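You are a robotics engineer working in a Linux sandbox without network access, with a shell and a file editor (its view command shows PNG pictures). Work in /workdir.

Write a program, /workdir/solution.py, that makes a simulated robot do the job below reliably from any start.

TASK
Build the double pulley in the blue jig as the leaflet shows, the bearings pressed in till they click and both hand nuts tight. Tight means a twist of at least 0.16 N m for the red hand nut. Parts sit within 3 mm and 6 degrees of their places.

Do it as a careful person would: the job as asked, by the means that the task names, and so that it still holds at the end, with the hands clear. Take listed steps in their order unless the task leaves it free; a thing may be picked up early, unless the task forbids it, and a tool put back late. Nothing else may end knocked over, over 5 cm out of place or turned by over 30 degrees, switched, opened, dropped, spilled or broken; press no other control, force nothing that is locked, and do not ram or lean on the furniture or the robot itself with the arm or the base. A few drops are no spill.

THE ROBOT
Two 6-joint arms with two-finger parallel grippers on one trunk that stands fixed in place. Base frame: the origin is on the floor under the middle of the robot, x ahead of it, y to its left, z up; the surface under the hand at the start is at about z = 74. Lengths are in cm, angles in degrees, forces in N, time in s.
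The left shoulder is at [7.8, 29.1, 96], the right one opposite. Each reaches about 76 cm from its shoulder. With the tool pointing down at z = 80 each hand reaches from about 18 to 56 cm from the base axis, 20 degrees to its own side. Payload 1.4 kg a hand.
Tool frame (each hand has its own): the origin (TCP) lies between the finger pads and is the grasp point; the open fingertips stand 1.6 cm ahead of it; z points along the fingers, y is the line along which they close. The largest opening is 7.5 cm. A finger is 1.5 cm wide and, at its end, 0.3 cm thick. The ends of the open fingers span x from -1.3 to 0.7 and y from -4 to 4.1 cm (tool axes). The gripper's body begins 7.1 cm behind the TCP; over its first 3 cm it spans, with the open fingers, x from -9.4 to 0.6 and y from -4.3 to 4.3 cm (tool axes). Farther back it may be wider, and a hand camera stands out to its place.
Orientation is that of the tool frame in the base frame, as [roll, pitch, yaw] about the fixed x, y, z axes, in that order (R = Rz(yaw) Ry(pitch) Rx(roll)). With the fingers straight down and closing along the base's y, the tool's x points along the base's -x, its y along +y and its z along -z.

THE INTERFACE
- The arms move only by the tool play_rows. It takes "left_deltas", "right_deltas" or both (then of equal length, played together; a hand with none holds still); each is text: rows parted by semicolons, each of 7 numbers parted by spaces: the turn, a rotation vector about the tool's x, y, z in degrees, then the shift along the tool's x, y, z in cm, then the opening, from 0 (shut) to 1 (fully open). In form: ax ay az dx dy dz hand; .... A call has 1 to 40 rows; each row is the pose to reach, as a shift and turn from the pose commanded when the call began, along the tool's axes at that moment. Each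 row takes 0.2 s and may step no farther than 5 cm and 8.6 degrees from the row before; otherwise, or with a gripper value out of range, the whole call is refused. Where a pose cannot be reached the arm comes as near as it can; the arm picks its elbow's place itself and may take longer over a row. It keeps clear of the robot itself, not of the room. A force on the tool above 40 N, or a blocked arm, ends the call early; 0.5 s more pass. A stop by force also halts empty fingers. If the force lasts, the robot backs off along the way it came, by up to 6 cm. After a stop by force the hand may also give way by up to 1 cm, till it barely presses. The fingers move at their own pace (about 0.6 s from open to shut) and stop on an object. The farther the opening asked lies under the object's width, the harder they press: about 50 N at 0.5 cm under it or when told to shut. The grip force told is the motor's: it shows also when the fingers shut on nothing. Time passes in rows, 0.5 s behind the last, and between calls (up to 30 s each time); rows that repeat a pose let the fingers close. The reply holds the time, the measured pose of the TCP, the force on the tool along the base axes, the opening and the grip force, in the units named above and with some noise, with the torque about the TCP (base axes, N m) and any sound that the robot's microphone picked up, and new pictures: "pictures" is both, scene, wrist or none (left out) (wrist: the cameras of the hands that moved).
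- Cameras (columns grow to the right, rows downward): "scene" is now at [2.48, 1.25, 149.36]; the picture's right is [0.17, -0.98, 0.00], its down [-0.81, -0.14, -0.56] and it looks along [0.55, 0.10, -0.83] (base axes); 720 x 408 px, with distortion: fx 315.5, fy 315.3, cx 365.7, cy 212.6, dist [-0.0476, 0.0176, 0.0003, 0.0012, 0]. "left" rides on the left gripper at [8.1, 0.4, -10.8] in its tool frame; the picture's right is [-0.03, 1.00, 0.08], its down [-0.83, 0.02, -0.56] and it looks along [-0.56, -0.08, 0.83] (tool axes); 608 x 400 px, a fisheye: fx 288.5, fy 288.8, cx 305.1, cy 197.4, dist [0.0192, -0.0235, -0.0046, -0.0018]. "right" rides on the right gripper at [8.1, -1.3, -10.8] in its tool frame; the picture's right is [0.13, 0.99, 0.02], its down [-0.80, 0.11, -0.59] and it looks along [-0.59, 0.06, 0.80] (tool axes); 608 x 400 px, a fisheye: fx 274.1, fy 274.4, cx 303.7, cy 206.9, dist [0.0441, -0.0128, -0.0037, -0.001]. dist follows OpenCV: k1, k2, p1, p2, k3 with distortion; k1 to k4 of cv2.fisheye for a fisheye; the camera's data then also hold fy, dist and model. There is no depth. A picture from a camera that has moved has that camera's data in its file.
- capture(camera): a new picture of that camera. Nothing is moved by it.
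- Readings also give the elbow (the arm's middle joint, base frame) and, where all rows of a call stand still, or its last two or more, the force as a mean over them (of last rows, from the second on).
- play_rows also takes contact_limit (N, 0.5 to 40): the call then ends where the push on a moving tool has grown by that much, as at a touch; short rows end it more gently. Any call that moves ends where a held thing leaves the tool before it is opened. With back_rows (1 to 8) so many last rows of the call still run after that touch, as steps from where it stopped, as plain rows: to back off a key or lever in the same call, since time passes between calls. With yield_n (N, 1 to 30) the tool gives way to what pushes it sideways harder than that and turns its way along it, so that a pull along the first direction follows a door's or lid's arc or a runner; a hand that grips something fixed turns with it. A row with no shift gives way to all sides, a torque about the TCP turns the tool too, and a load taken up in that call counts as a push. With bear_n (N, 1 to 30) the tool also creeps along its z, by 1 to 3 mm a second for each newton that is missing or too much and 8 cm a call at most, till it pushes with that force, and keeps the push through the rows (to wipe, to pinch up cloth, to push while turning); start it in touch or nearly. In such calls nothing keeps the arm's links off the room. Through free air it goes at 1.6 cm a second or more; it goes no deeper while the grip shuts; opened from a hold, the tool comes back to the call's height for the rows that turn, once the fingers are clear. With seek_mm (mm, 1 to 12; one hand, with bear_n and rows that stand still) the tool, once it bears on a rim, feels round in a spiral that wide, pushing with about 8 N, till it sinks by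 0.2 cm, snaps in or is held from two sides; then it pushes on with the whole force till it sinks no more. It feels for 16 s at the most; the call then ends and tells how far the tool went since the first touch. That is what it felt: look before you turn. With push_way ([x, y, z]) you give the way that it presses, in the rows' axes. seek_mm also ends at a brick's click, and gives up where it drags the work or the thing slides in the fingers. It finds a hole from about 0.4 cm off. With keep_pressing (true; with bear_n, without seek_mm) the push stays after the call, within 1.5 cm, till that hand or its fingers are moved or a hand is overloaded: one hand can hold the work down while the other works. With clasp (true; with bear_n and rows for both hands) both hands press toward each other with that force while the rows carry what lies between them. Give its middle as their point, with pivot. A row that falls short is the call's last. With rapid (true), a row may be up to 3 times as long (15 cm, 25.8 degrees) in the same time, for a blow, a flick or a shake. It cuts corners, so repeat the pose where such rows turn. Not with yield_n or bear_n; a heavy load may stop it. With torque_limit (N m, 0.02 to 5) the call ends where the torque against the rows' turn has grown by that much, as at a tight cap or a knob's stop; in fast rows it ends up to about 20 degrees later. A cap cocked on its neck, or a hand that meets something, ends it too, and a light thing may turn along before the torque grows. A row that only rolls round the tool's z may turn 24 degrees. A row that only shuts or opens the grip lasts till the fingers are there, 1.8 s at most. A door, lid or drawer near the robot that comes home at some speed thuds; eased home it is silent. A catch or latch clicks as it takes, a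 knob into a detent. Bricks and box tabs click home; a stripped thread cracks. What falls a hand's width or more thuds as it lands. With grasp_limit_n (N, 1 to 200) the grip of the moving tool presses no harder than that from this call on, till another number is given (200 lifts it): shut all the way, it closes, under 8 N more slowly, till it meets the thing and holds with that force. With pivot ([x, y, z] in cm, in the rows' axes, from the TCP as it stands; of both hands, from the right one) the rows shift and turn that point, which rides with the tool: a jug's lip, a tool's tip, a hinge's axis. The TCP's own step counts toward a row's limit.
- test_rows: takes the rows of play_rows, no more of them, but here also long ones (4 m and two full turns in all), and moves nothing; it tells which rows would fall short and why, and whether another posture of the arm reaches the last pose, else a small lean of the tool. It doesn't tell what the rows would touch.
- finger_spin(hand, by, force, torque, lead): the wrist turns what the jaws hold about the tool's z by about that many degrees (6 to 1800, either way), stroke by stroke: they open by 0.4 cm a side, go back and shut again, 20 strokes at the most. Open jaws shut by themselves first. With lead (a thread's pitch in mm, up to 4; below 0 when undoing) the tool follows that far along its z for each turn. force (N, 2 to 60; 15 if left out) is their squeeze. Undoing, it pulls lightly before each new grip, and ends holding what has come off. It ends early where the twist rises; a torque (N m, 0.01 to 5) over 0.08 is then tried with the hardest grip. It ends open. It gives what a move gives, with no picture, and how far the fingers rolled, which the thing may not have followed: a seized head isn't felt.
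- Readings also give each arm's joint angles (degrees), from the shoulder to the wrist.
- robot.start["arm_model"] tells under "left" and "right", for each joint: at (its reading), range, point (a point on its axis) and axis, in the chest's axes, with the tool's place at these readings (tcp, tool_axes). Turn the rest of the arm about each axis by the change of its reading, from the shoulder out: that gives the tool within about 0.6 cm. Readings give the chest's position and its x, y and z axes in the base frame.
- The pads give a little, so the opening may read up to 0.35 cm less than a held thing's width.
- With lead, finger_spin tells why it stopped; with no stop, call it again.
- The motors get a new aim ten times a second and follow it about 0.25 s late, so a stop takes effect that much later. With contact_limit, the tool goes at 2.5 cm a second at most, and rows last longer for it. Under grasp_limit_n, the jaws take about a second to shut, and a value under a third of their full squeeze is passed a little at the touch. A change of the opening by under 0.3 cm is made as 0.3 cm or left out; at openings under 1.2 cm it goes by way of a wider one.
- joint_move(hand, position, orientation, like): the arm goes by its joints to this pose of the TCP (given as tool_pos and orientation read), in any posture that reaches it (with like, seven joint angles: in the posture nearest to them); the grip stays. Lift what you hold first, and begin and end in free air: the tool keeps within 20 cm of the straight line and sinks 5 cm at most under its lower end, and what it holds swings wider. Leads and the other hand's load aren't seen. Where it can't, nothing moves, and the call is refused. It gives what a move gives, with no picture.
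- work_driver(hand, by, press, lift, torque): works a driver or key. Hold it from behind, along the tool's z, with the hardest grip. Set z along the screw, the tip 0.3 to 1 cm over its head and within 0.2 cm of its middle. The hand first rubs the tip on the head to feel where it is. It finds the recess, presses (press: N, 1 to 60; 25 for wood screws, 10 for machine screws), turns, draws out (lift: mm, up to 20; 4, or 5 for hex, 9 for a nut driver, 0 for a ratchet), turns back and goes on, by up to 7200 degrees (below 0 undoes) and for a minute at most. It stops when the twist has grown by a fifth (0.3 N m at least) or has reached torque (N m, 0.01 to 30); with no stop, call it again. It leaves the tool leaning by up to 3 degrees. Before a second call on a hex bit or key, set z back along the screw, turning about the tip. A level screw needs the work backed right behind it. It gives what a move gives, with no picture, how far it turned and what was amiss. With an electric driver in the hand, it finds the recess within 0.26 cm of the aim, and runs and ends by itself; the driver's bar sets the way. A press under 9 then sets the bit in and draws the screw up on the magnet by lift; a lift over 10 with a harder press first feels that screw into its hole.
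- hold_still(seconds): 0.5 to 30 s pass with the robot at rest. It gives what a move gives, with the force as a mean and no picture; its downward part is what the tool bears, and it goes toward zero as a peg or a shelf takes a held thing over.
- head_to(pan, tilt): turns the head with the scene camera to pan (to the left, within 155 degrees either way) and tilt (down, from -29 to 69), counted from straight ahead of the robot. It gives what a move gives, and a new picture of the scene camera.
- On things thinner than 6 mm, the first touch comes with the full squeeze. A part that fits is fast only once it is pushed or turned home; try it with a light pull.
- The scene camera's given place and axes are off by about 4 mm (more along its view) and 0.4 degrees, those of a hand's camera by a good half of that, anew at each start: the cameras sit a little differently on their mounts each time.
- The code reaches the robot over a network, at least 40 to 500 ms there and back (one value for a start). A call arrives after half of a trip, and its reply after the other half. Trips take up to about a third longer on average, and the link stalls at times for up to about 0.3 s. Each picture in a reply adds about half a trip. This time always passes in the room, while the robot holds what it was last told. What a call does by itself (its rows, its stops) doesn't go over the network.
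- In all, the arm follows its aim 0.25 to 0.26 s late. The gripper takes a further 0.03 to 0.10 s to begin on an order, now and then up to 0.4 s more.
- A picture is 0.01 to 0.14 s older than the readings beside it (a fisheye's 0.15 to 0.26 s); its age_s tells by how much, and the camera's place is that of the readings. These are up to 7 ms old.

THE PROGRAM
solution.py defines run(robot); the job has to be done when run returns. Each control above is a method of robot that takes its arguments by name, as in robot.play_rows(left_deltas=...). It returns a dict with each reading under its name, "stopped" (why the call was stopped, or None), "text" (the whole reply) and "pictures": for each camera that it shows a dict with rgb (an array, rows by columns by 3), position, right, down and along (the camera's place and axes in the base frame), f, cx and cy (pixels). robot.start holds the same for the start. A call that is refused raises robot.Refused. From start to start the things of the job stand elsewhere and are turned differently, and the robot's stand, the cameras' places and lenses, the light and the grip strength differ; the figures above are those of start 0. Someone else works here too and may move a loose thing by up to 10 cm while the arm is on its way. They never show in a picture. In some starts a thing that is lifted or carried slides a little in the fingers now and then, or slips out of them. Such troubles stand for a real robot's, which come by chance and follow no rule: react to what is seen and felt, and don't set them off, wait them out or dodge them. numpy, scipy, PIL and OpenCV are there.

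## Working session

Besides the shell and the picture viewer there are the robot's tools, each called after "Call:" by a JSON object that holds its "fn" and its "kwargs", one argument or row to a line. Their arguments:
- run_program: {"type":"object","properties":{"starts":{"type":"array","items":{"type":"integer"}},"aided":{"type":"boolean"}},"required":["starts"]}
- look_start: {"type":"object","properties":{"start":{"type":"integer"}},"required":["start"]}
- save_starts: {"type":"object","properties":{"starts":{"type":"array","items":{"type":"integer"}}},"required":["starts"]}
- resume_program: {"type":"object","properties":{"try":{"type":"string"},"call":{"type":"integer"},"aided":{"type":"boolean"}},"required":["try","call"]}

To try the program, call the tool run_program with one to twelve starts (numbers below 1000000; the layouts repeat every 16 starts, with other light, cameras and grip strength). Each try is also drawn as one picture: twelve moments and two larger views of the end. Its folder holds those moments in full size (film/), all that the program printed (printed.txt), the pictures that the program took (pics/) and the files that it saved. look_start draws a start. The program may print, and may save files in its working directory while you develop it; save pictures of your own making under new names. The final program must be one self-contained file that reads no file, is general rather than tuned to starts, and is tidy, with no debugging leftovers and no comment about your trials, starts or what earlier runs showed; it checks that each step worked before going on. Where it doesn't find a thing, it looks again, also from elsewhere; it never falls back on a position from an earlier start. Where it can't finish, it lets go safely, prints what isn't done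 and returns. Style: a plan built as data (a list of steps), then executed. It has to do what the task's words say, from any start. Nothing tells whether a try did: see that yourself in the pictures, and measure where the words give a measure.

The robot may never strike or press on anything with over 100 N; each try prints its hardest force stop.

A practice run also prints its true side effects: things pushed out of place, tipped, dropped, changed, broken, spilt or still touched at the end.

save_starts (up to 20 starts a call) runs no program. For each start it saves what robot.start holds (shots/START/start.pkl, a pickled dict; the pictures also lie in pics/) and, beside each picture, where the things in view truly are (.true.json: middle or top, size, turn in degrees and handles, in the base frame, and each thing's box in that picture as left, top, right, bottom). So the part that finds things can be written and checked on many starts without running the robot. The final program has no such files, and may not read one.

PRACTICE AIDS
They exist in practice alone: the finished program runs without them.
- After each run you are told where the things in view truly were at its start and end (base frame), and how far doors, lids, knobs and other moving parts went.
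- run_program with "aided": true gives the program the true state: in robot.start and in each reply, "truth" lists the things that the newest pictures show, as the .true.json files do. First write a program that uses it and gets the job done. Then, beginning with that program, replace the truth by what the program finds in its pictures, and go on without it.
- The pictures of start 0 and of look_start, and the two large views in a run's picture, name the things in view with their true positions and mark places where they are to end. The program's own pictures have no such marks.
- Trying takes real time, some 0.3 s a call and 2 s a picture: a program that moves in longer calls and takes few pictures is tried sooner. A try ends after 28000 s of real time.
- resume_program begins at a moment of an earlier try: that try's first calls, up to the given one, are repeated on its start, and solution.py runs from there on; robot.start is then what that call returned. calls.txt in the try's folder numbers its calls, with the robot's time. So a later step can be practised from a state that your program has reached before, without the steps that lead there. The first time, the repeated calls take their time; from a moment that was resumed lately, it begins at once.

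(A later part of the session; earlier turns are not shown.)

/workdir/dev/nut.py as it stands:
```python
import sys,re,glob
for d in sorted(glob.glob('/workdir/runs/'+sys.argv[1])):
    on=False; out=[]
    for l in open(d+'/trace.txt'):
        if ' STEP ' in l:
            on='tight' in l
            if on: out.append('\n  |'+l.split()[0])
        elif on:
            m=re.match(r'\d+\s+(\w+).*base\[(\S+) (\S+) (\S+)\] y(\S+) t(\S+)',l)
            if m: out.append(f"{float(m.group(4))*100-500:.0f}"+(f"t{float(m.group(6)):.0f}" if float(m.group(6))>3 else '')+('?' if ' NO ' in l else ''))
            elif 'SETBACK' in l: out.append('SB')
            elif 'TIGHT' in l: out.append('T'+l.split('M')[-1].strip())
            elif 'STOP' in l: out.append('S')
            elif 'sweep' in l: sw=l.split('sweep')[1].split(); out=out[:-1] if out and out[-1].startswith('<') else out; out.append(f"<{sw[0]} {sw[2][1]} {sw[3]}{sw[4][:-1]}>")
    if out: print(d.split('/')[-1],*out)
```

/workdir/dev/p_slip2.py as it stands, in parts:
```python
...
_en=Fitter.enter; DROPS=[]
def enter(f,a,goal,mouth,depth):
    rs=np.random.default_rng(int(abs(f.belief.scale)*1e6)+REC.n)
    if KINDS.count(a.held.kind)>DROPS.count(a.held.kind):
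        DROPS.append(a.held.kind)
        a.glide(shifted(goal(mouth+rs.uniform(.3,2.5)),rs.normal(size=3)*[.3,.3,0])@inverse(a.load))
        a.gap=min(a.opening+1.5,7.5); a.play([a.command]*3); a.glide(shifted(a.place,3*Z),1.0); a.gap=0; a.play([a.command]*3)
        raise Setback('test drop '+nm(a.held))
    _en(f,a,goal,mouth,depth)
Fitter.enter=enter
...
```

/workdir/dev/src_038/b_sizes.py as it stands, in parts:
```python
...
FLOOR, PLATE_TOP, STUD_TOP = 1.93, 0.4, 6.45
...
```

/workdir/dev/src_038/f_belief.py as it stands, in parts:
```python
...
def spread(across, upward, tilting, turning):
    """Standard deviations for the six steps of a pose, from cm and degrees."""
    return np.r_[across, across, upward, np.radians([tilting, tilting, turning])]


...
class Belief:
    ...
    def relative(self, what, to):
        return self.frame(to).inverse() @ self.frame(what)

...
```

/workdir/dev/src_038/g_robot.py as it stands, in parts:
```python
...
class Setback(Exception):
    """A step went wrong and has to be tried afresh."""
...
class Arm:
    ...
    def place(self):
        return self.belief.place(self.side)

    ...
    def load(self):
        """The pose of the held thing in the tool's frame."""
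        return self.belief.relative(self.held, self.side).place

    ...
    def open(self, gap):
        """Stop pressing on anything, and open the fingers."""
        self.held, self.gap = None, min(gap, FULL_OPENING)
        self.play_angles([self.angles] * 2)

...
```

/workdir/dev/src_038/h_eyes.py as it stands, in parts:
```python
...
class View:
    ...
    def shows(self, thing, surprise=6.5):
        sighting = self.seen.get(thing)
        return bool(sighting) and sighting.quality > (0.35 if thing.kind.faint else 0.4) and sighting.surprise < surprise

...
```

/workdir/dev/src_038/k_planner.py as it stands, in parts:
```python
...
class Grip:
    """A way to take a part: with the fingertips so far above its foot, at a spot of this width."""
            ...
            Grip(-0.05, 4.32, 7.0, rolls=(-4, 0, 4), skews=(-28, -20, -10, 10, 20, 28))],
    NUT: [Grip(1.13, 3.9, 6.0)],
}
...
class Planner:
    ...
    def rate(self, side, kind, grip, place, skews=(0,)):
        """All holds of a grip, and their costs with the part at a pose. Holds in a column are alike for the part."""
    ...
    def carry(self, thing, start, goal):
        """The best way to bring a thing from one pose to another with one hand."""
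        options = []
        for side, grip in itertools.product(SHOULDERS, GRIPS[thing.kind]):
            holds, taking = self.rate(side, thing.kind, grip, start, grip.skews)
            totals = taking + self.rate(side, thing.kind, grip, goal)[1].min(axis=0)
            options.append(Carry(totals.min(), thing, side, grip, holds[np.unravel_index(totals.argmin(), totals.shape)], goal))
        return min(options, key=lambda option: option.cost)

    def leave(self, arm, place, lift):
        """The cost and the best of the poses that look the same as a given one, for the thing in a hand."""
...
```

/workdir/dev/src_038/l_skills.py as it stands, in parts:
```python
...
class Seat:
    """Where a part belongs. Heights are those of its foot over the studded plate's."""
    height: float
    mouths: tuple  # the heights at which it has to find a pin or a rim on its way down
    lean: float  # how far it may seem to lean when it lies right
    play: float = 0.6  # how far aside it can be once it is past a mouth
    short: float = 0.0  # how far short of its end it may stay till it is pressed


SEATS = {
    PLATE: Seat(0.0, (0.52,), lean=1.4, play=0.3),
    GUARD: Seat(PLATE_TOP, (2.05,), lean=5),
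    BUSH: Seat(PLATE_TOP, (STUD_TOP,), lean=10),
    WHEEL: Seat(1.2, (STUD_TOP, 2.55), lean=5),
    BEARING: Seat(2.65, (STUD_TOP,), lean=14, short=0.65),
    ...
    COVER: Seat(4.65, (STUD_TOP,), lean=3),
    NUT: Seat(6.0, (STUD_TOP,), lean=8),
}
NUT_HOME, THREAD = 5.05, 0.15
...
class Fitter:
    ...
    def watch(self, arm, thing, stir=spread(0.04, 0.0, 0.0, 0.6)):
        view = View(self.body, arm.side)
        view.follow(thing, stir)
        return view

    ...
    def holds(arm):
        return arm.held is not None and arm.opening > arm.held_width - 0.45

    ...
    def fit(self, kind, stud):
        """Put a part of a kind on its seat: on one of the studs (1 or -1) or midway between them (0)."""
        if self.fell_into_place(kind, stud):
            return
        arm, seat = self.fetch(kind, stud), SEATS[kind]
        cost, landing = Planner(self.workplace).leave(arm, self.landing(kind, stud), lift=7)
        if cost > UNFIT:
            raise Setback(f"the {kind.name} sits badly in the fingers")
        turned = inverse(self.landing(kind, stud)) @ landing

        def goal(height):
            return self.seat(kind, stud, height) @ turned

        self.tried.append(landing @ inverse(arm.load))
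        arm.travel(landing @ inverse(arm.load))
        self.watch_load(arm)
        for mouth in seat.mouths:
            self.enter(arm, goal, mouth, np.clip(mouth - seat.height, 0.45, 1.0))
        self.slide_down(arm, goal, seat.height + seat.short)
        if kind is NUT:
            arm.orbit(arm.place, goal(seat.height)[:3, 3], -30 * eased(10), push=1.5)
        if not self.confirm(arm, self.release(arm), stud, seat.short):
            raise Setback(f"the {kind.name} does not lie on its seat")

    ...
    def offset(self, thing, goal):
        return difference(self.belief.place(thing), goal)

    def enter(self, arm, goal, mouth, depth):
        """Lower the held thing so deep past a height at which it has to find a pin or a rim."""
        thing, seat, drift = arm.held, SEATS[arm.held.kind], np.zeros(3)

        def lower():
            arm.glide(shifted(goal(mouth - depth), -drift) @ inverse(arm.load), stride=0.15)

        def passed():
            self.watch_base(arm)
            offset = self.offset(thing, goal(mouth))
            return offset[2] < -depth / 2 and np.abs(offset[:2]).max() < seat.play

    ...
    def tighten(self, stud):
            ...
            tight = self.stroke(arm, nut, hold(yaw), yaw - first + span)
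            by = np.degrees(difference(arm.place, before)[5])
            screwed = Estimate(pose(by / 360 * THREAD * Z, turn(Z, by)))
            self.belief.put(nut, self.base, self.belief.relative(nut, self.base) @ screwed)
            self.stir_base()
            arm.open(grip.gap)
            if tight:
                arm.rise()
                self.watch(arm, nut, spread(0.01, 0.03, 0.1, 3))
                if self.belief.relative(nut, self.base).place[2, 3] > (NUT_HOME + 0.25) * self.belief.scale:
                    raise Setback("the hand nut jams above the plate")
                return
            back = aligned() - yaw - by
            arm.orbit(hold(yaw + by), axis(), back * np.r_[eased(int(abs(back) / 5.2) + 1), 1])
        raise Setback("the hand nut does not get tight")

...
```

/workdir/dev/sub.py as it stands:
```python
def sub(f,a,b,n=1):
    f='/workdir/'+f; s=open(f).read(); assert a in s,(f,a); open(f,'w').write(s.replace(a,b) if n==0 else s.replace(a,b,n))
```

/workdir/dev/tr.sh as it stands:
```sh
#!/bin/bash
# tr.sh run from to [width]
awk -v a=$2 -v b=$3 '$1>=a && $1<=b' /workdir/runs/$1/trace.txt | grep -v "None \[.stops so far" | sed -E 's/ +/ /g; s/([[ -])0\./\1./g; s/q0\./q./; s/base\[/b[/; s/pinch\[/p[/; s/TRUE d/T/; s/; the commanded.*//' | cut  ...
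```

```bash
cd /workdir; cat > dev/nut3.py <<'E'
import sys,re,glob,pickle,numpy as np
for d in sorted(sum([glob.glob('/workdir/runs/'+g) for g in sys.argv[1:]],[])):
    log=[x for x in pickle.load(open(d+'/log.pkl','rb'))[0] if not isinstance(x[2],str)]
    on=False; out=[]; sc=1; plate=None
    def true(n,stud_xy=None):
        t=log[n-1][2].get('truth',[])
        for k in range(n,0,-1):
            p=[u for u in log[k-1][2].get('truth',[]) if u['name']=='studded side plate']
            if p: break
        for k in range(n,0,-1):
            if 'left_tool_pos' in log[k-1][2]: r=log[k-1][2]; break
        c=np.array(p[0]['centre']); tool=min((np.array(r[s+'_tool_pos']) for s in('left','right')),key=lambda x:np.linalg.norm(x-c))
        u=min([u for u in t if u['name']=='red hand nut'],key=lambda u:np.linalg.norm(tool-u['centre']))
        return (u['centre'][2]-c[2])/sc+3.225-1.2
    for l in open(d+'/trace.txt'):
        if ' STEP ' in l:
            on='hand nut on' in l; sc=float(l.split()[-1])
            if on: out.append('|')
        m=re.match(r'(\d+)\s+(\w+) +(\w) (\w+).*base\[(\S+) (\S+) (\S+)\] y(\S+) t(\S+)',l)
        if on:
            if m and m.group(2) in('enter','slide_do','confirm') and float(m.group(7))<6.6: out.append({'e':'','s':'s','c':'c'}[m.group(2)[0]]+f"{float(m.group(7))*100-600:.0f}({true(int(m.group(1)))*100-600:.0f})")
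            elif 'SETBACK' in l: out.append('SB')
            elif ' rub' in l: out.append('R')
    if out: print(d.split('_start')[-1],sc,*out)
E
python3 dev/nut3.py '029*' '031*' | cut -c1-330; python3 dev/nut.py '038*' | cut -c1-200
```

```text
1 0.965 | -5(-14) s-3(-14) c-8(-14) | -5(-14) s-5(-14) c-15(-14)
10 0.96 | -10(-12) s-6(-12) c-17(-12) | -10(-12) s-10(-12) c-17(-12)
11 0.933 | 5(-1) s7(-1) c-2(-1) | 0(-1) s7(10) c3(-1)
13 0.998 | -11(-16) s-2(-6) c-7(-26) | -10(-26) s-10(-16) c-18(-26)
14 0.967 | 2(-5) s0(-5) c-5(-15) | 1(-5) s3(-5) c-5(-15)
2 0.986 | 19(9) s19(9) c17(9) | 22(19) s3(9) c7(9)
5 0.933 | 26(20) R 27(20) 15(20) 18(20) s17(20) c15(9) | 17(20) s13(9) c10(9)
112 0.983 | 20(20) s20(20) c18(9) | 39(20) R 26(9) 30(9) 26(9) R 25(9) 28(9) 28(9) R 24(9) 26(9) 25(9) R 26(20) 20(9) s20(9) c18(9)
115 0.984 | 1(-11) s1(-11) c-4(-11) | SB SB SB SB SB SB SB
116 0.987 | -6(-2) s-8(-2) c-6(-2) | 0(-2) s1(-2) c-1(-2)
118 0.976 | 11(13) s14(13) c10(3) | 5(3) s5(3) c3(3)
119 0.974 | 6(-7) s4(-7) c-1(-7) | 20(3) s11(-7) c-3(-7)
120 0.928 | 41(45) R 19(12) s23(12) c22(12) | 28(23) R 18(12) s17(12) c8(12)
121 0.989 | -2(-13) s2(-13) c-3(-13) | -1(-13) s-1(-13) c-8(-13)
124 0.938 | 47(51) R 26(19) 17(19) s17(19) c26(19) | 39(29) R 41(29) 44(29) R 25(19) 23(19) 36(29) 16(19) s19(19) c11(19)
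127 0.934 | 3(-11) s2(-11) c1(-11) | -1(-11) s-2(-11) c-9(-11)
038_start200 
  |682 <144 l 20,48> 117 112 105 99 93 87 80 74 69 62 54 48 43 35 29 23 17 11 S 10 T0.58 9 
  |818 <72 l 25,0> 114 115 112 109 105 102 98 96 93 89 86 82 80 76 72 68 66 62 56 56 54 50 47 45 40 37 34 30 27 21 20 18 16 13 7 3 S 3 T0.74 1 
  |1056 <144 l 20,48> 5 T0.55 2
038_start201 
  |497 <144 l 25,48> 96 93 88 81 75 69 63 58 52 47 40 34 29 23 S 13 T0.54 12 
  |600 <72 l 30,0> 90 89 86 84 81 78 75 73 70 67 64 62 59 56 54 51 48 45 42 39 36 33 30 28 25 22 19 S 17 T0.49 15 
  |786 <144 l 25,48> 16 T0.62 15
038_start202 
  |517 <72 r 30,48> 81 79 76 73 70 68 65 61 59 56 53 50 48 44 41 S 38 37 36 33 30 27 23 21 18 15 12 S 9 7 S 6 T0.59 5 
  |750 <144 r 20,84> 85 85 80 73 67 61 55 49 43 37 31 24 18 11 S 5 T0.51 5 
  |857 <72 r 30,48> 7 T0.51 9
038_start203 
  |471 <144 r 25,96> 105 102 96 89 83 77 72 67 62 55 50 44 39 33 27 22 16 S 15 T0.61 13 
  |594 <144 r 15,96> 109 108 101 95 88 82 75 70 64 57 50 45 39 34 27 21 16 S 12 T0.49 11 
  |715 <144 r 20,96> 12 T0.52 12
038_start204 
  |420 <144 l 30,36> 115 106 105 101 95 88 82 75 69 63 57 49 43 36 29 23 16 10 S 3 T0.58 2 
  |553 <144 r 20,96> 112 108 102 94 89 84 78 70 66 59 53 47 41 35 28 21 15 10 S 5 T0.45 4 
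  |684 <144 l 30,36> 9 T0.64 7
038_start205 
  |497 <144 l 20,60> 80 73 66 60 54 48 43 38 32 26 21 15 S 10 T0.84 7 
  |590 <72 l 25,12> 80 76 73 71 68 65 62 59 58 54 51 49 44 43 41 37 35 32 29 25 22 20 17 14 11 S 8 T0.59 6 
  |759 <144 l 20,60> 11 T0.63 7
038_start206 
  |416 <144 l 15,48> 94 85 76 69 63 56 51 44 38 34 25 19 13 6 1 S 1 T0.51 4 
  |523 <144 r 25,108> 92 90 85 80 73 68 61 55 50 44 38 32 26 20 15 S 15 T0.59 11 
  |633 <144 l 15,48> 10 T0.47 8
038_start207 
  |437 <144 l 15,60> 95 89 83 77 69 62 56 49 45 39 34 27 21 16 S 8 T0.51 8 
  |541 <144 l 15,48> 91 86 80 74 68 63 59 51 44 38 32 26 20 14 7 S 5 T0.57 3 
  |648 <144 l 15,60> 8 T0.54 5
038_start208 
  |478 <144 l 15,60> 116 113 106 99 93 87 82 75 68 63 57 51 46 40 35 28 21 16 S 13 T0.57 14 
  |608 <144 l 30,48> 121 116 108 101 96 91 83 77 73 69 60 53 47 44 38 32 23 17 S 13 T0.49 10 
  |737 <144 l 15,60> 11 T0.41 10
038_start209 
  |491 <144 l 30,48> 85 80 73 67 60 55 49 43 38 32 25 19 13 S 8 T0.52 7 
  |595 <72 r 30,72> 85 85 82 80 77 75 72 69 66 63 61 58 55 52 49 46 43 40 36 33 30 27 24 21 18 15 S 13 T0.62 9 
  |771 <144 l 30,48> 8 T0.46 5
038_start210 
  |435 <72 l 25,0> 109 106 103 100 96 93 90 87 83 81 78 74 72 69 66 62 59 56 53 51 S 48 51 45 42 38 35 32 29 26 24 20 17 14 10 8 S 12 T0.64 10 
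  |688 <144 r 30,96> 110 108 103 97 91 85 78 73 66 61 55 49 44 38 32 25 19 S 14 T0.61 12 
  |814 <72 l 25,0> 13 T0.49 12
038_start211 
  |469 <72 r 25,60> 97 95 92 90 88 85 81 79 76 73 S 69 61 63 61 59 55 52 49 46 43 40 38 34 S 31 28 27 24 21 S 18 16 15 11 S 10 T0.63 9 
  |750 <144 r 20,96> 92 90 85 78 72 66 60 53 47 41 35 29 23 16 10 S 7 T0.55 6 
  |858 <72 r 25,60> 11 T0.61 12
```

```bash
cd /workdir; cat src/d_tracking.py; cd dev; cat ov.py | head -30; python3 ov.py 038_start200 nut 518 531 547 426 455
```

```text
# --------------------------------------------------------------------------------------
# Fitting a shape to the edges in a picture. Poses here are in the camera's frame, and
# lengths are those of the shapes, that is, true lengths divided by the parts' scale.
# --------------------------------------------------------------------------------------

TINTS = np.array([[.31, .36, .33], [.17, .32, .51], [.33, .34, .33], [.55, .29, .16],
                  [.47, .40, .13], [.32, .34, .34], [.62, .19, .19], [.33, .34, .33]])
SHADES = np.array([0, 0, np.nan, 0, np.nan, -1, 0, 0])


def gripper_solids(hand, opening, scale):
    """The fingers and the body of a gripper at a pose, as (prisms, pose) that hide things."""
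    hand = pose(hand[:3, 3] / scale, hand[:3, :3])
    fronts = [Prism(BLACK, np.array([[-7, -20], [7, -20], [7, -5.8], [-7, -5.8]]) / scale, -9.4, 0.7)]
    pads = []
    for side in (1, -1):
        outline = (FINGER_FRONT + [opening / 2, 0]) * [side, 1] / scale
        fronts.append(Prism(BLACK, outline[::side], -0.5 / scale, 0.65 / scale))
        faces = sorted(side * (opening / 2 + np.array([0.05, 0.3])) / scale)
        pads.append(Prism(BLACK, FINGER_PAD[:, ::-1] / scale, *faces))
    return [(fronts, hand @ pose(axes=np.c_[Y, Z, X])), (pads, hand @ pose(axes=np.c_[Z, X, Y]))]


def cast(solids, rays):
    """What rays from the camera meet first: distance, index of the solid, material, normal."""
    distance, owner = np.full(len(rays), np.inf), np.full(len(rays), -1)
    material, normal = np.full(len(rays), TABLE), np.zeros((len(rays), 3))
    middle = unit(rays.mean(axis=0))
    spread = np.arccos(np.clip((rays @ middle).min(), -1, 1))
    for index, (prisms, place) in enumerate(solids):
        eye, local, axis = inverse(place)[:3, 3], rays @ place[:3, :3], middle @ place[:3, :3]
        for prism in prisms:
            away = np.linalg.norm(prism.centre - eye)
            aside = np.arccos(np.clip((prism.centre - eye) @ axis / away, -1, 1))
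            if away > prism.radius and aside > spread + np.arcsin(prism.radius / away):
                continue
            reach, facing = prism.cast(eye, local)
            nearer = reach < distance
            distance[nearer], owner[nearer] = reach[nearer], index
            material[nearer], normal[nearer] = prism.material, facing[nearer] @ place[:3, :3].T
    return distance, owner, material, normal


class Outline:
    """The edge points of a shape that should show in a picture."""

    def __init__(self, picture, prisms, place, others):
        self.picture = picture
        eye = inverse(place)[:3, 3]
        spacing = 2.0 * np.linalg.norm(eye) / picture.focal[0]
        self.slack = 0.09 / spacing  # by how many pixels rounded edges may lie off the shape's
        rows = np.vstack([prism.edges(eye, max(spacing, prism.radius / 30)) for prism in prisms])
        points = apply(place, rows[:, :3])
        pixels = picture.project(points)
        slopes = np.stack([picture.project(points + 1e-3 * axis) - pixels for axis in (X, Y, Z)], axis=-1) / 1e-3
        normals = unit(np.einsum("nij,nj->ni", slopes, rows[:, 3:] @ place[:3, :3].T))[:, ::-1] * [1, -1]
        keep = np.flatnonzero(picture.contains(pixels) & (points[:, 2] > 1))
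        self.count = len(keep)
        if not self.count:
            return
        flanks = [picture.rays(pixels[keep] + side * 1.3 * normals[keep]) for side in (-1, 1)]
        hits = cast([(prisms, place), *others], np.vstack([*flanks, unit(points[keep])]))
        distance, owner, material, facing = (np.stack(np.split(values, 3)) for values in hits)
        ahead = np.linalg.norm(points[keep], axis=1) - distance
        shown = (ahead[2] < 0.05) & (ahead[:2] < np.where(owner[:2] == 0, 12 * spacing, 0.1)).all(axis=0)
        flush = ((facing[0] * facing[1]).sum(axis=1) > 0.9) & (ahead[:2].min(axis=0) > -1.5)
        shown &= (material[0] != material[1]) | ~flush
        keep = keep[shown]
        self.count, self.points, self.pixels, self.normals = len(keep), rows[keep, :3], pixels[keep], normals[keep]
        levers = (points - place[:3, 3])[keep, None]
        self.slopes = np.concatenate([slopes[keep], np.cross(levers, slopes[keep])], axis=-1)
        before, after = material[:2, shown]
        self.tint = TINTS[after] - TINTS[before]
        self.red = (before == RED) != (after == RED)
        self.tinted = np.linalg.norm(self.tint, axis=1) > 0.12
        self.shade = np.sign(np.nan_to_num(SHADES[after] - SHADES[before]))
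        self.floor = np.where(np.isnan(SHADES[after] + SHADES[before]), 0.3, 0.1)
        self.floor[~self.tinted & (self.shade == 0)] = 0.6
        self.best = np.where(self.floor == 0.6, 0.6, 1.0)

    def contrast(self, before, after, which=slice(None)):
        """The change of colour across the edge points; beside red only its hue counts, not glints."""
        change = after - before
        return np.where(self.red[which], np.abs(change @ np.float32([1, -0.5, -0.5])), np.sqrt((change ** 2).sum(axis=-1)))

    def fitness(self, before, after, which=slice(None)):
        """How well pairs of colours across the edge points suit the materials there, 0 to 1."""
        def tints(colours):
            return colours / (colours.sum(axis=-1, keepdims=True) + 30)
        tint = self.tint[which]
        by_tint = ((tints(after) - tints(before)) * tint).sum(axis=-1) / (0.3 * (tint ** 2).sum(axis=1) + 1e-6)
        by_shade = (after - before).sum(axis=-1) * self.shade[which] > 0
        return np.clip(np.where(self.tinted[which], by_tint, by_shade), self.floor[which], 1)

    def scores(self, steps, span):
        """How well the picture agrees with each of many steps of the pose."""
        which = np.unique(np.linspace(0, self.count - 1, 90).astype(int))
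        pixels = self.pixels[which] + (steps @ self.slopes[which].reshape(-1, 6).T).reshape(len(steps), -1, 2)
        before, after = (self.picture.colours(pixels + side * span * self.normals[which]) for side in (-1, 1))
        contrast = self.contrast(before, after, which)
        return (self.fitness(before, after, which) * contrast / (contrast + 30)).mean(axis=1)

    def search(self, covariance):
        """The step of the pose, within its uncertainty, that roughly lays it on the picture's edges."""
        root = np.linalg.cholesky(covariance)
        _, spread, axes = np.linalg.svd(self.slopes.reshape(-1, 6) @ root, full_matrices=False)
        spread, root = spread / np.sqrt(self.count) + 1e-9, root @ axes.T
        random = np.random.default_rng(0)
        count = int(np.clip(30 * np.prod(np.maximum(1, spread)), 200, 5000))
        trials = np.vstack([np.zeros(6), random.normal(size=(count, 6)) * np.minimum(1.3, spread)])
        for span, stride, kept in ((2.5, 2.0, 25), (2.0, 1.2, 12), (1.5, 0.6, 5), (1.2, 0.3, 3), (1.2, 0, 1)):
            merit = 60 * self.scores(trials @ root.T, span) - (trials ** 2).sum(axis=1) / 2
            best = trials[np.argsort(-merit)[:kept]]
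            scatter = random.normal(size=(24 * kept, 6)) * np.minimum(stride / spread, np.minimum(0.5, spread))
            trials = np.vstack([best, np.repeat(best, 24, axis=0) + scatter])
        return root @ best[0]

    def candidates(self):
        """Edges in the picture near each edge point: their offsets along its normal and strengths."""
        offsets = np.arange(-5.5, 5.6, 0.5)[:, None, None]
        along = self.normals[:, ::-1] * [1, -1]
        profile = np.mean([self.picture.colours(self.pixels + offsets * self.normals + shift * along)
                           for shift in (-0.8, 0, 0.8)], axis=0)
        contrast = self.contrast(profile[:-2], profile[2:])
        left, peak, right = contrast[1:-3], contrast[2:-2], contrast[3:-1]
        is_peak = (peak > left) & (peak >= right)
        places = offsets[3:-3, :, 0] + is_peak * 0.25 * (right - left) / np.maximum(2 * peak - left - right, 1e-6)
        return places, is_peak * self.fitness(profile[:-6], profile[6:]) * peak ** 2 / (peak ** 2 + 9.0 ** 2)

    def fit(self, mean, covariance):
        """The likeliest step of the pose, and each edge point's offset and weight."""
        places, strengths = self.candidates()
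        self.rows = np.einsum("ni,nij->nj", self.normals, self.slopes)
        prior, step = np.linalg.inv(covariance), np.zeros(6)
        for width in np.hypot([1.3, 1.1, 0.9, 0.7, 0.6, 0.6, 0.6], self.slack):
            shares = strengths * np.exp(-0.5 * ((places - self.rows @ step) / width) ** 2)
            weights = shares.sum(axis=0)
            offsets = (shares * places).sum(axis=0) / (weights + 1e-9)
            weighted = self.rows.T * weights / 0.6 ** 2
            step = np.linalg.solve(prior + weighted @ self.rows, prior @ mean + weighted @ offsets)
        return step, offsets, weights


@dataclass
class Sighting:
    """A shape found in a picture: rows @ (step from the expected pose) = values, to a noise of one."""
    rows: np.ndarray
    values: np.ndarray
    quality: float
    surprise: float
    count: int


def sight(picture, prisms, expected, covariance, others):
    """Look for a shape near its expected pose. None if too little of it is in view."""
    covariance = covariance + np.diag([0.02] * 3 + [0.002] * 3) ** 2
    place = expected
    for stage in ("search", "fit", "measure"):
        outline = Outline(picture, prisms, place, others)
        if outline.count < 14:
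            return None
        if stage == "search":
            step = outline.search(covariance)
        else:
            step, offsets, weights = outline.fit(difference(expected, place), covariance)
        place = nudged(place, step)
    # Blur and shading shift and swell a whole outline a little, so a small one's size tells nothing of its distance.
    radii, small = outline.pixels - outline.pixels.mean(axis=0), max(prism.radius for prism in prisms) < 1.5
    errors = np.c_[0.2 * outline.normals, (2.0 if small else 0.2) * (unit(radii) * outline.normals).sum(axis=1),
                   (0.3 if small else 0.0) * (radii * outline.normals).sum(axis=1)]
    noise = 0.55 * max(1.0, np.sqrt(weights.sum() / 80))
    system = np.c_[errors, outline.rows, offsets - outline.rows @ step] * np.sqrt(weights)[:, None] / noise
    triangle = np.linalg.qr(np.vstack([system, np.eye(4, 11)]), mode="r")
    rows = triangle[4:10, 4:10]
    values = triangle[4:10, 10] + rows @ difference(place, expected)
    surprise = np.sqrt(values @ np.linalg.solve(rows @ covariance @ rows.T + np.eye(6), values))
    return Sighting(rows, values, weights.sum() / outline.best.sum(), surprise, outline.count)


"""ov.py run kind|all call... : crops around a thing with the believed edges"""
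import sys,pickle,json,glob,numpy as np,cv2
from PIL import Image
sys.path.insert(0,'/workdir')
import solution as S
K={k.name:k for k in [S.JIG,*S.PARTS]}
import functools
@functools.cache
def logs(run): return pickle.load(open(f'/workdir/runs/{run}/log.pkl','rb'))
@functools.cache
def files(run):
    fs=sorted(glob.glob(f'/workdir/runs/{run}/pics/*.png'),key=lambda f:int(f.split('/')[-1].split('_')[0]))[3:]
    return dict(zip([i+1 for i,l in enumerate(l for l in logs(run)[0] if isinstance(l[2],dict)) for _ in l[2]['pictures']],fs))
def load(run,n):
    f=files(run)[n]; d=json.load(open(f[:-4]+'.json')); d['rgb']=np.array(Image.open(f))[...,:3]; return d
def crop(run,views,n,kind,size=400,half=None,draw=True):
    d=load(run,n); P=S.Picture(d); cam,things,hand=views[n] if n in views else (None,[],None)
    sel=[t for t in things if kind in t[0] and t[1][2,3]>0]
    if sel:
        t=min(sel,key=lambda t:np.linalg.norm(t[1][:3,3]*hand[2]-S.apply(hand[0],S.PINCH)) if hand else 0); c=P.project(S.apply(t[1],[0,0,K[t[0]].height/2]))
        h=half or max(45,1.5*K[t[0]].reach*P.focal[0]/np.linalg.norm(t[1][:3,3]))
    else: c=np.array(d['rgb'].shape[1::-1])/2; h=half or 220
    s=size/2/h; M=np.array([[s,0,size/2-s*c[0]],[0,s,size/2-s*c[1]]])
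    im=cv2.warpAffine(d['rgb'],M,(size,size),flags=cv2.INTER_CUBIC)
    for t in things if draw else []:
        others=[(K[o[0]].prisms,o[1]) for o in things if o is not t]+(S.gripper_solids(*hand) if hand else [])
        O=S.Outline(P,K[t[0]].prisms,t[1],others)
        if O.count:
            for p in O.pixels[::2]@M[:,:2].T+M[:,2]: cv2.circle(im,tuple(np.int32(p*16)),16,(0,255,0),-1,cv2.LINE_AA,4)
    if d['rgb'].shape[1]==608: im=np.ascontiguousarray(im[::-1,::-1])
```

View /workdir/dev/v0.png

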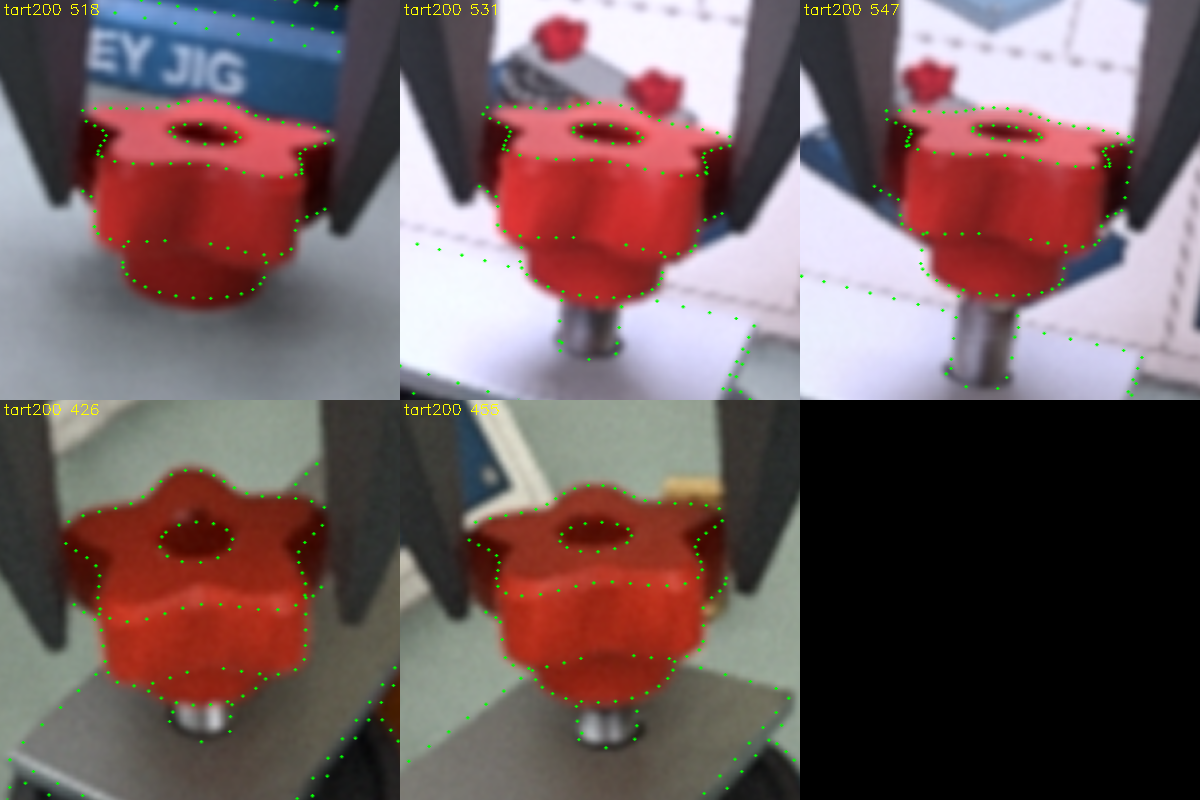

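```bash
cd /workdir/dev && python3 - <<'E'
from sub import sub
sub('src/l_skills.py','NUT: Seat(6.0, (STUD_TOP,), lean=8),','NUT: Seat(5.9, (STUD_TOP,), lean=8, short=0.28),')
sub('src/l_skills.py','# how far short of its end it may stay till it is pressed','# how much higher it may stay till it is pressed or screwed down')
sub('src/l_skills.py','self.enter(arm, goal, mouth, np.clip(mouth - seat.height, 0.45, 1.0))','self.enter(arm, goal, mouth)')
sub('src/l_skills.py','''    def enter(self, arm, goal, mouth, depth):
        """Lower the held thing so deep past a height at which it has to find a pin or a rim."""
        thing, seat, drift = arm.held, SEATS[arm.held.kind], np.zeros(3)
''','''    def enter(self, arm, goal, mouth):
        """Lower the held thing past a height at which it has to find a pin or a rim."""
        thing, seat, drift = arm.held, SEATS[arm.held.kind], np.zeros(3)
        depth, sure_depth = min(mouth - seat.height, 1.0), min(mouth - seat.height - seat.short, 1.0)
''')
sub('src/l_skills.py','return offset[2] < -depth / 2 and','return offset[2] < -sure_depth / 2 and')
sub('src/k_planner.py','NUT: [Grip(1.13, 3.9, 6.0)],','NUT: [Grip(1.13, 3.9, 6.0, steepest=28)],')
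E
cd ..; sed -i 's/def enter(f,a,goal,mouth,depth)/def enter(f,a,goal,mouth)/; s/_en(f,a,goal,mouth,depth)/_en(f,a,goal,mouth)/' dev/p_*.py
dev/tr.sh 038_start200 226 282 140 | head -50
```

```text
226 slide_do l bear6 q.64/4.0/66 b[-4.64 -.04 3.63] y-99.5 t0.3 p[-.05 -.11 1.12] op2.20 F0 
229 confirm l bear6 q.86/2.2/59 b[-4.64 -.02 3.33] y-99.3 t6.2 p[-.31 .07 7.39] op4.03 F-2 
229 STEP press the first bearing in till it clicks cpu 62 scale .925
229 sweep 0 (4.698277509701823, 'left', 15, -36)
231 look l bear11 q.83/1.1/57 b[4.55 -.02 3.31] y-90.3 t5.6 p[.68 -.52 7.75] op2.81 F1 
233 look l bear11 q.74/1.7/73 b[4.55 -.03 3.31] y-90.2 t5.6 p[.27 .06 2.26] op2.81 F-1 
235 look l bear11 q.71/1.6/63 b[4.55 -.03 3.30] y-90.3 t5.3 p[.41 .23 1.89] op1.41 F-0 
238 push 8 False
240 look l bear11 q.76/1.3/75 b[4.56 -.03 3.27] y-90.4 t5.5 p[.34 .15 1.88] op2.81 F-0 
242 look l bear11 q.74/0.9/73 b[4.56 -.04 3.27] y-90.4 t5.7 p[.22 .02 2.07] op2.81 F-0 
244 look l bear11 q.71/2.4/59 b[4.56 -.04 3.19] y-90.5 t5.9 p[.22 .05 1.91] op1.41 F-1 
255 push 40 False
256 SETBACK the bearing did not click
257 sweep 0 (5.200257777785468, 'left', 15, 0)
259 look l bear11 q.62/2.3/56 b[4.58 -.02 2.66] y-90.4 t2.7 p[.26 -.05 8.11] op2.81 F-3 
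261 look l bear11 q.61/1.9/73 b[4.60 -.00 2.67] y-90.4 t3.8 p[.32 -.01 2.28] op2.81 F-1 
263 look l bear11 q.53/2.1/59 b[4.60 .00 2.70] y-90.3 t4.5 p[.31 -.05 1.91] op1.41 F2 
266 push 8 False
268 look l bear11 q.62/1.0/73 b[4.60 .00 2.68] y-90.3 t4.0 p[.35 -.01 1.95] op2.81 F-0 
270 look l bear11 q.59/0.8/73 b[4.60 -.00 2.69] y-90.4 t4.0 p[.36 .01 2.22] op2.81 F-1 
272 look l bear11 q.58/1.9/55 b[4.60 -.00 2.70] y-90.3 t4.5 p[.32 .04 1.87] op1.41 F1 
276 >> play_rows None ['heard: snap']
277 push 40 True
280 confirm l bear11 q.62/1.6/56 b[4.60 .01 2.61] y-90.2 t1.1 p[.25 -.00 7.99] op2.81 F1 
280 STEP press the second bearing in till it clicks cpu 69 scale .925
280 sweep 0 (5.832707661479966, 'left', 20, -60)
282 look l bear6 q.83/1.3/57 b[-4.69 -.05 3.26] y-98.5 t7.2 p[.07 .00 7.68] op2.81 F-1 
```

```bash
cd /workdir; for r in runs/029_* runs/031_* runs/038_*; do echo ${r#*start} $(awk '/STEP press/{printf "| "; n=0} /sweep 0/{printf "%s%s ", $5,$6} /  look /{n++} / push /{printf "L%d:%s%s ", n,$3,substr($4,1,1); n=0}' $r/trace.txt | tr -d "',") ; done
```

```text
1 | left30 L7:8F L3:40T | left30 L5:8F L5:40T
10 | right25 L5:8F L7:40T | right20 L5:8F L7:40T
11 | right20 L5:8F L11:40T | right25 L5:8F L5:40T
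13 | left20 L5:8F L3:40T | left20 L5:8F L7:40T
14 | left15 L7:8F right25 L14:8F L3:40T | left25 L9:8F L7:40T
19 | right20 L5:8F L3:40T | right25 L3:8F L5:40T
2 | right30 L7:8F L10:40T | left30 L5:8F L7:40T
5 | right20 L8:8F L7:40T | right30 L5:8F L5:40T
112 | left25 L5:8F L3:40T | left20 L4:8F L3:40T
115 | right25 L3:8F L3:40T | right25 L3:8F L3:40T
116 | right15 L7:8F L3:40T | right25 L5:8F L5:40F right10 L3:8F L3:40T
118 | left15 L9:8F L11:40T | left15 L9:8F L7:40T
119 | left20 L3:8F L3:40T | left30 L3:8F L5:40T
120 | left15 L9:8F left25 L16:8F L3:40T | left20 L5:8F L3:40T
121 | left15 L5:8F L3:40T | left25 L5:8F L3:40T
124 | right20 L3:8F L3:40T | right25 L3:8F L3:40T
127 | left25 L7:8F L3:40T | left10 L9:8F L5:40T
200 | left15 L3:8F L3:40F left15 L3:8F L3:40T | left20 L3:8F L5:40T
201 | left15 L5:8F L5:40T | left25 L3:8F L3:40T
202 | right25 L3:8F L3:40T | right25 L3:8F L3:40T
203 | right15 L5:8F L3:40T | right20 L3:8F L3:40T
204 | right25 L3:8F L3:40T | right20 L3:8F L5:40T
205 | left25 L3:8F L3:40T | left20 L5:8F L3:40T
206 | left20 L5:8F L3:40T | left25 L3:8F L3:40T
207 | left20 L3:8F L3:40T | left15 L5:8F L5:40T
208 | left15 L5:8F L3:40T | left25 L3:8F L3:40T
209 | left20 L5:8F L3:40T | left30 L5:8F L3:40T
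210 | left20 L4:8F L5:40T | left30 L3:8F L3:40T
211 | right20 L5:8F L3:40T | right15 L3:8F L3:40T
```

```bash
cd /workdir; a=$(grep "STEP lay the drilled" runs/038_start205/trace.txt | cut -d' ' -f1); dev/tr.sh 038_start205 $a $((a+75)) 130 | head -42;  a=$(grep "STEP lay the drilled" runs/038_start201/trace.txt | cut -d' ' -f1); dev/tr.sh 038_start201 $a $((a+50)) 130 | head -24
```

```text
364 confirm l spac12 q.84/1.7/82 b[-4.57 -.05 3.76] y78.9 t1.3 p[.13 .29 6.58] op3.47 F0 
364 STEP lay the drilled plate on cpu 109 scale 1.000
364 take dril3 right cost 17.4 pitch 40 roll 0 at [63.55 -8.48] q [19 66 59 14 -9 -9] to [39.28 6.50] [55 50 93 10 33 52]
368 take r dril3 q.73/1.5/104 b[-20.20 -8.35 -.96] y-57.2 t0.3 p[-.15 -.38 11.75] op5.66 F1 
370 close_in r dril3 q.62/3.8/198 b[-20.25 -8.23 -.96] y-57.1 t0.3 p[.12 .02 2.37] op5.66 F-1 !whee5:0.35/3 !jig0:0.36/5
372 close_in r dril3 q.58/3.6/197 b[-20.24 -8.26 -.95] y-57.2 t0.3 p[-.02 -.04 .83] op5.66 F-1 !guar2:0.37/2 !jig0:0.33/5 !stud1:0
374 grasp r dril3 q.55/1.5/179 b[-20.32 -8.15 -.94] y-57.8 t0.3 p[.10 -.01 .82] op4.29 F1 !jig0:0.36/4 !stud1:0.35/2
376 take r dril3 q.70/2.0/177 b[-20.39 -8.15 1.79] y-57.2 t0.5 p[.15 .01 .79] op4.29 F-2 !guar2:0.40/4 !jig0:0.39/5 !stud1:0.33/3
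379 set_down r dril3 q.75/1.2/179 b[-4.78 14.90 9.29] y-92.4 t0.9 p[.22 .03 1.01] op4.29 F-2 
381 set_down r dril3 q.69/3.1/180 b[-4.34 15.09 -.76] y-92.3 t0.1 p[.18 .04 1.04] op4.29 F-2 !guar2:0.32/2 !stud1:0.31/1
385 move_ove r dril3 q.82/1.9/97 b[-4.62 14.98 -1.90] y-92.8 t0.3 p[.17 -.04 12.50] op5.69 F-0 
385 take dril3 left cost 4.0 pitch 30 roll 0 at [39.53 6.47] q [-38 35 119 -1 -14 -35] to [54.85 11.18] [ -25 80 -1 114 -22 -122]
389 take l dril3 q.75/2.7/118 b[-4.65 14.95 -1.90] y-92.8 t0.3 p[.09 .22 12.49] op5.66 F-0 
391 close_in l dril3 q.67/2.8/202 b[-4.67 15.04 -1.90] y-92.6 t0.3 p[-.12 -.09 2.20] op5.66 F-2 !whee5:0.36/1
393 close_in l dril3 q.62/3.2/200 b[-4.66 15.11 -1.90] y-92.7 t0.3 p[.10 -.13 1.16] op5.66 F-1 
395 grasp l dril3 q.59/2.3/188 b[-4.71 15.05 -1.94] y-92.6 t0.2 p[.09 -.04 1.16] op4.29 F-0 
397 take l dril3 q.72/2.4/186 b[-4.90 14.86 1.05] y-92.6 t0.3 p[.12 -.01 1.17] op4.29 F-0 
398 >> play_rows stopped in row 9 (left hand): the held thing left the tool
398 SETBACK the left arm was stopped: stopped in row 9 (left hand): the held thing left the tool
402 found dril3 [39.88 6.90 74.05]
402 examine dril3 [39.88 6.90 74.05]
413 examined True .73/t179 .73/t179 .73/t179 .73/t179 .72/t1 .72/t1 [40.57 6.40 .00] t0 
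413 take dril3 left cost 10.7 pitch -0 roll -4 at [40.48 6.48] q [-29 52 84 39 8 -24] to [54.76 11.68] [ -15 54 63 56 3 -109]
416 take l dril3 q.62/0.6/207 b[-4.74 14.55 -1.90] y-99.2 t0.3 p[.24 -1.10 12.36] op5.69 F0 
418 close_in l dril3 q.61/2.0/206 b[-4.74 14.53 -1.90] y-99.4 t0.3 p[.11 -.20 2.36] op5.69 F-0 
420 close_in l dril3 q.61/1.4/206 b[-4.75 14.53 -1.90] y-99.3 t0.3 p[.00 .06 1.01] op5.69 F1 
422 SETBACK the fingers shut to .0 cm, which does not suit the drilled plate
423 take dril3 left cost 12.7 pitch 15 roll 4 at [40.21 6.36] q [-35 43 100 23 -7 -28] to [54.90 11.43] [ -19 79 6 102 -8 -114]
425 take l dril3 q.55/4.9/179 b[-6.48 14.80 -1.90] y-98.9 t0.3 p[-.11 2.68 11.98] op5.73 F0 
425 SETBACK the drilled plate is not where it was
425 take dril3 left cost 13.1 pitch 45 roll 0 at [39.61 4.73] q [-43 35 130 -26 -22 -29] to [54.86 11.01] [ -28 83 -17 139 -33 -13
427 take l dril3 q.57/2.3/98 b[-6.44 14.83 -1.90] y-99.5 t0.3 p[.00 .18 12.22] op5.73 F0 
429 close_in l dril3 q.65/3.1/197 b[-6.44 14.89 -1.90] y-99.2 t0.3 p[-.11 -.08 2.38] op5.73 F1 !whee5:0.39/4 !stud1:0.36/1
431 close_in l dril3 q.67/4.4/195 b[-6.44 14.88 -1.90] y-99.1 t0.3 p[-.01 -.01 1.08] op5.73 F-1 
433 grasp l dril3 q.65/1.3/183 b[-6.45 14.81 -1.92] y-99.1 t0.3 p[-.08 -.02 1.09] op4.29 F0 
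435 take l dril3 q.69/1.8/183 b[-6.58 14.69 1.05] y-98.8 t0.2 p[-.09 -.01 1.12] op4.29 F-2 !whee5:0.36/2 !stud1:0.38/1
438 fit l dril3 q.82/1.1/184 b[-.14 -.16 9.83] y179.8 t0.5 p[-.09 -.00 1.14] op4.29 F-2 
366 confirm l spac12 q.87/1.9/78 b[-4.61 .01 3.72] y-69.6 t1.7 p[.08 .31 6.72] op3.53 F-0 
366 STEP lay the drilled plate on cpu 103 scale .986
366 take dril3 right cost 14.2 pitch 50 roll 0 at [52.32 -18.16] q [ 3 44 104 4 -43 -50] to [52.49 8.75] [ 32 62 54 30 -41 -43]
369 take r dril3 q.89/1.3/102 b[-27.33 .04 -.77] y-23.3 t0.3 p[-.23 .07 11.49] op5.69 F-0 
371 close_in r dril3 q.66/2.5/190 b[-27.33 .02 -.77] y-23.0 t0.3 p[-.16 .16 2.00] op5.69 F1 
373 close_in r dril3 q.60/1.8/182 b[-27.36 .02 -.77] y-23.4 t0.3 p[.17 .05 .87] op5.69 F-2 
375 close_in r dril3 q.63/2.3/181 b[-27.37 .01 -.77] y-23.1 t0.3 p[.10 .22 .85] op5.69 F1 
377 close_in r dril3 q.62/1.1/176 b[-27.37 .01 -.77] y-23.3 t0.3 p[.01 .01 .80] op5.69 F1 
379 grasp r dril3 q.67/0.7/165 b[-27.33 .03 -.77] y-23.5 t0.1 p[.00 .00 .79] op4.25 F-1 
380 >> play_rows stopped in row 7 (right hand): the held thing left the tool
380 SETBACK the right arm was stopped: stopped in row 7 (right hand): the held thing left the tool
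385 found dril3 [52.52 -16.85 75.21]
385 examine dril3 [52.52 -16.85 75.21]
395 examined True .66/t1 .66/t1 .66/t179 .66/t1 .66/t179 .66/t1 [52.44 -16.90 1.14] t2 
395 take dril3 right cost 15.8 pitch 13 roll 0 at [52.32 -17.19] q [ 16 54 73 43 -10 -46] to [37.00 -.64] [ 44 49 87 54 11 137]
397 take r dril3 q.89/2.6/170 b[-26.79 .38 -.81] y155.9 t1.0 p[.22 -.03 11.22] op5.69 F0 
399 close_in r dril3 q.78/3.2/204 b[-26.77 .36 -.79] y156.0 t0.5 p[.23 .18 2.27] op5.69 F-1 
401 close_in r dril3 q.75/1.7/204 b[-26.78 .37 -.79] y155.9 t0.3 p[-.25 -.00 .61] op5.69 F0 
403 close_in r dril3 q.73/2.0/204 b[-26.70 .34 -.78] y155.9 t0.3 p[-.11 .07 .79] op5.69 F1 
405 grasp r dril3 q.75/0.8/191 b[-26.70 .32 -.77] y156.0 t0.7 p[-.10 -.04 .84] op4.25 F-0 
407 take r dril3 q.74/2.9/190 b[-26.76 .35 2.08] y156.0 t0.4 p[-.13 .00 .81] op4.25 F-2 
410 set_down r dril3 q.63/1.1/191 b[-10.95 15.65 9.39] y179.4 t0.9 p[-.09 -.00 .80] op4.25 F-2 
412 set_down r dril3 q.78/1.1/191 b[-10.49 16.00 -.66] y179.3 t0.8 p[-.09 -.02 .80] op4.25 F-1 !jig0:0.38/4
416 move_ove r dril3 q.81/1.0/165 b[-10.72 15.66 -1.92] y179.8 t0.3 p[.08 .04 12.31] op5.65 F0 
```

```bash
cd /workdir/dev && python3 - <<'E'
from sub import sub
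sub('src/k_planner.py','''            totals = taking + self.rate(side, thing.kind, grip, goal)[1].min(axis=0)
''','''            totals = taking + self.rate(side, thing.kind, grip, goal)[1].min(axis=0)
            if start[2, 3] < self.belief.table + 0.5:
                # Rolled, a hand touches the bare table with one finger while the other is still too high.
                totals += 300 * np.abs(holds[..., 2, 1])
''')
sub('src/l_skills.py','''                self.watch(arm, nut, spread(0.01, 0.03, 0.1, 3))
                if self.belief.relative(nut, self.base).place[2, 3] > (NUT_HOME + 0.25) * self.belief.scale:
                    raise Setback("the hand nut jams above the plate")
''','''                shown = self.watch(arm, nut, spread(0.01, 0.03, 0.1, 3)).shows(nut)
                if not shown or self.belief.relative(nut, self.base).place[2, 3] > (NUT_HOME + 0.25) * self.belief.scale:
                    raise Setback("the hand nut does not sit on the plate")
''')
E
ls; cat dry.py; ls dry*
```

```text
arm1.pkl
arm1.py
arm2.py
arm3.py
arm4.py
arm5.py
ba.py
ba1.py
ba2.pkl
ba2.py
ba3.py
ba4.py
base0.py
build.sh
cam0.py
cases.pkl
cue.py
dims.py
drops.py
dry.py
e2.py
e3.py
e4.py
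e5.py
ex.py
ex2.py
ex3.py
ex4.py
ex5.py
f1.py
fing1.py
fr1.py
ik2.py
k1.py
kin.py
kk.py
lay2.py
layouts.py
load.py
mont.py
nut.py
nut2.py
nut3.py
o0
o1
ov.py
p_cover.py
p_drop.py
p_seat.py
p_slip.py
p_slip2.py
pics.py
qual.py
rec.sh
replay.py
res0.pkl
res1.pkl
rp.py
sag.py
sag2.py
sag3.py
sc0.png
sc1.png
sc2.png
sc3.png
seat.py
shelf.py
src_027
src_031
src_034
src_036
src_038
stat.py
steps.py
sub.py
sv.py
t1.py
t10.py
t11.py
t12.py
t13.py
t2.py
t3.py
t4.pkl
t4.py
t5.py
t6.py
t7.py
t8.py
t9.py
tr.sh
trace.py
v0.png
v1.png
v2.png
v3.png
x1.py
x2.py
x3.py
x4.py
x5.py
x6.py
xb.sh
xbase.py
zoom.py
from sv import *
for s in [int(a) for a in sys.argv[1:]] or STARTS:
    r=logof(s)[2][2]; t0=time.time()
    class R:
        start=r; Refused=KeyError
        def capture(camera): return r
    f=Fitter(R); w=f.workplace; b=f.belief; v=View(f.body,'scene'); w.chart_table(Chart(v,BEFORE_ROBOT)); w.rest=b.relative(w.parts[2],None).place; out=[]
    def show(c,tag=''):
        A=b.place(c.thing)@c.hold; out.append(f"{tag}{c.thing.kind.name[:2]}{c.side[0].upper()}{np.degrees(np.arcsin(-A[2,0])):.0f}:{c.cost:.0f}"+(f'>{c.goal[0,3]:.0f},{c.goal[1,3]:.0f}' if tag else ''))
        b.put(c.thing,None,Estimate(inverse(b.place(None))@c.goal))
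    for t in w.loose():
        if t.missing or t.kind is PLATE: continue
        now,later=Planner(w),Planner(w,True); p=b.place(t)
        if later.carry(t,p,p).cost>now.carry(t,p,p).cost+12: show(now.relay(t,f.seat(t.kind,0),later),'G')
    for st in build_plan():
        if st.action is not Fitter.fit: continue
        kind,stud=st.arguments
        for i in range(3):
            ts=[t for t in w.loose(kind) if not t.missing]
            if not ts: out.append('MISS'+kind.name[:2]); break
            P=Planner(w); seat=f.seat(kind,stud,SEATS[kind].height+SEATS[kind].short); d=min((P.carry(t,b.place(t),seat) for t in ts),key=lambda c:c.cost); rl=P.relay(d.thing,seat,P)
            if d.cost<=rl.cost: show(d); b.hand_over(d.thing,f.base); f.fitted[kind,stud]=d.thing; break
            show(rl,'*')
    P=Planner(w); print(s,f'{time.time()-t0:.0f}s',*out,'|',*[f'{x[0]:.0f}{x[1][0]}{x[2]}' for stud in BOTH for sp in (144,72) for x in [P.sweep(f.seat(NUT,stud),GRIPS[NUT][0],sp)]])
dry.py
```

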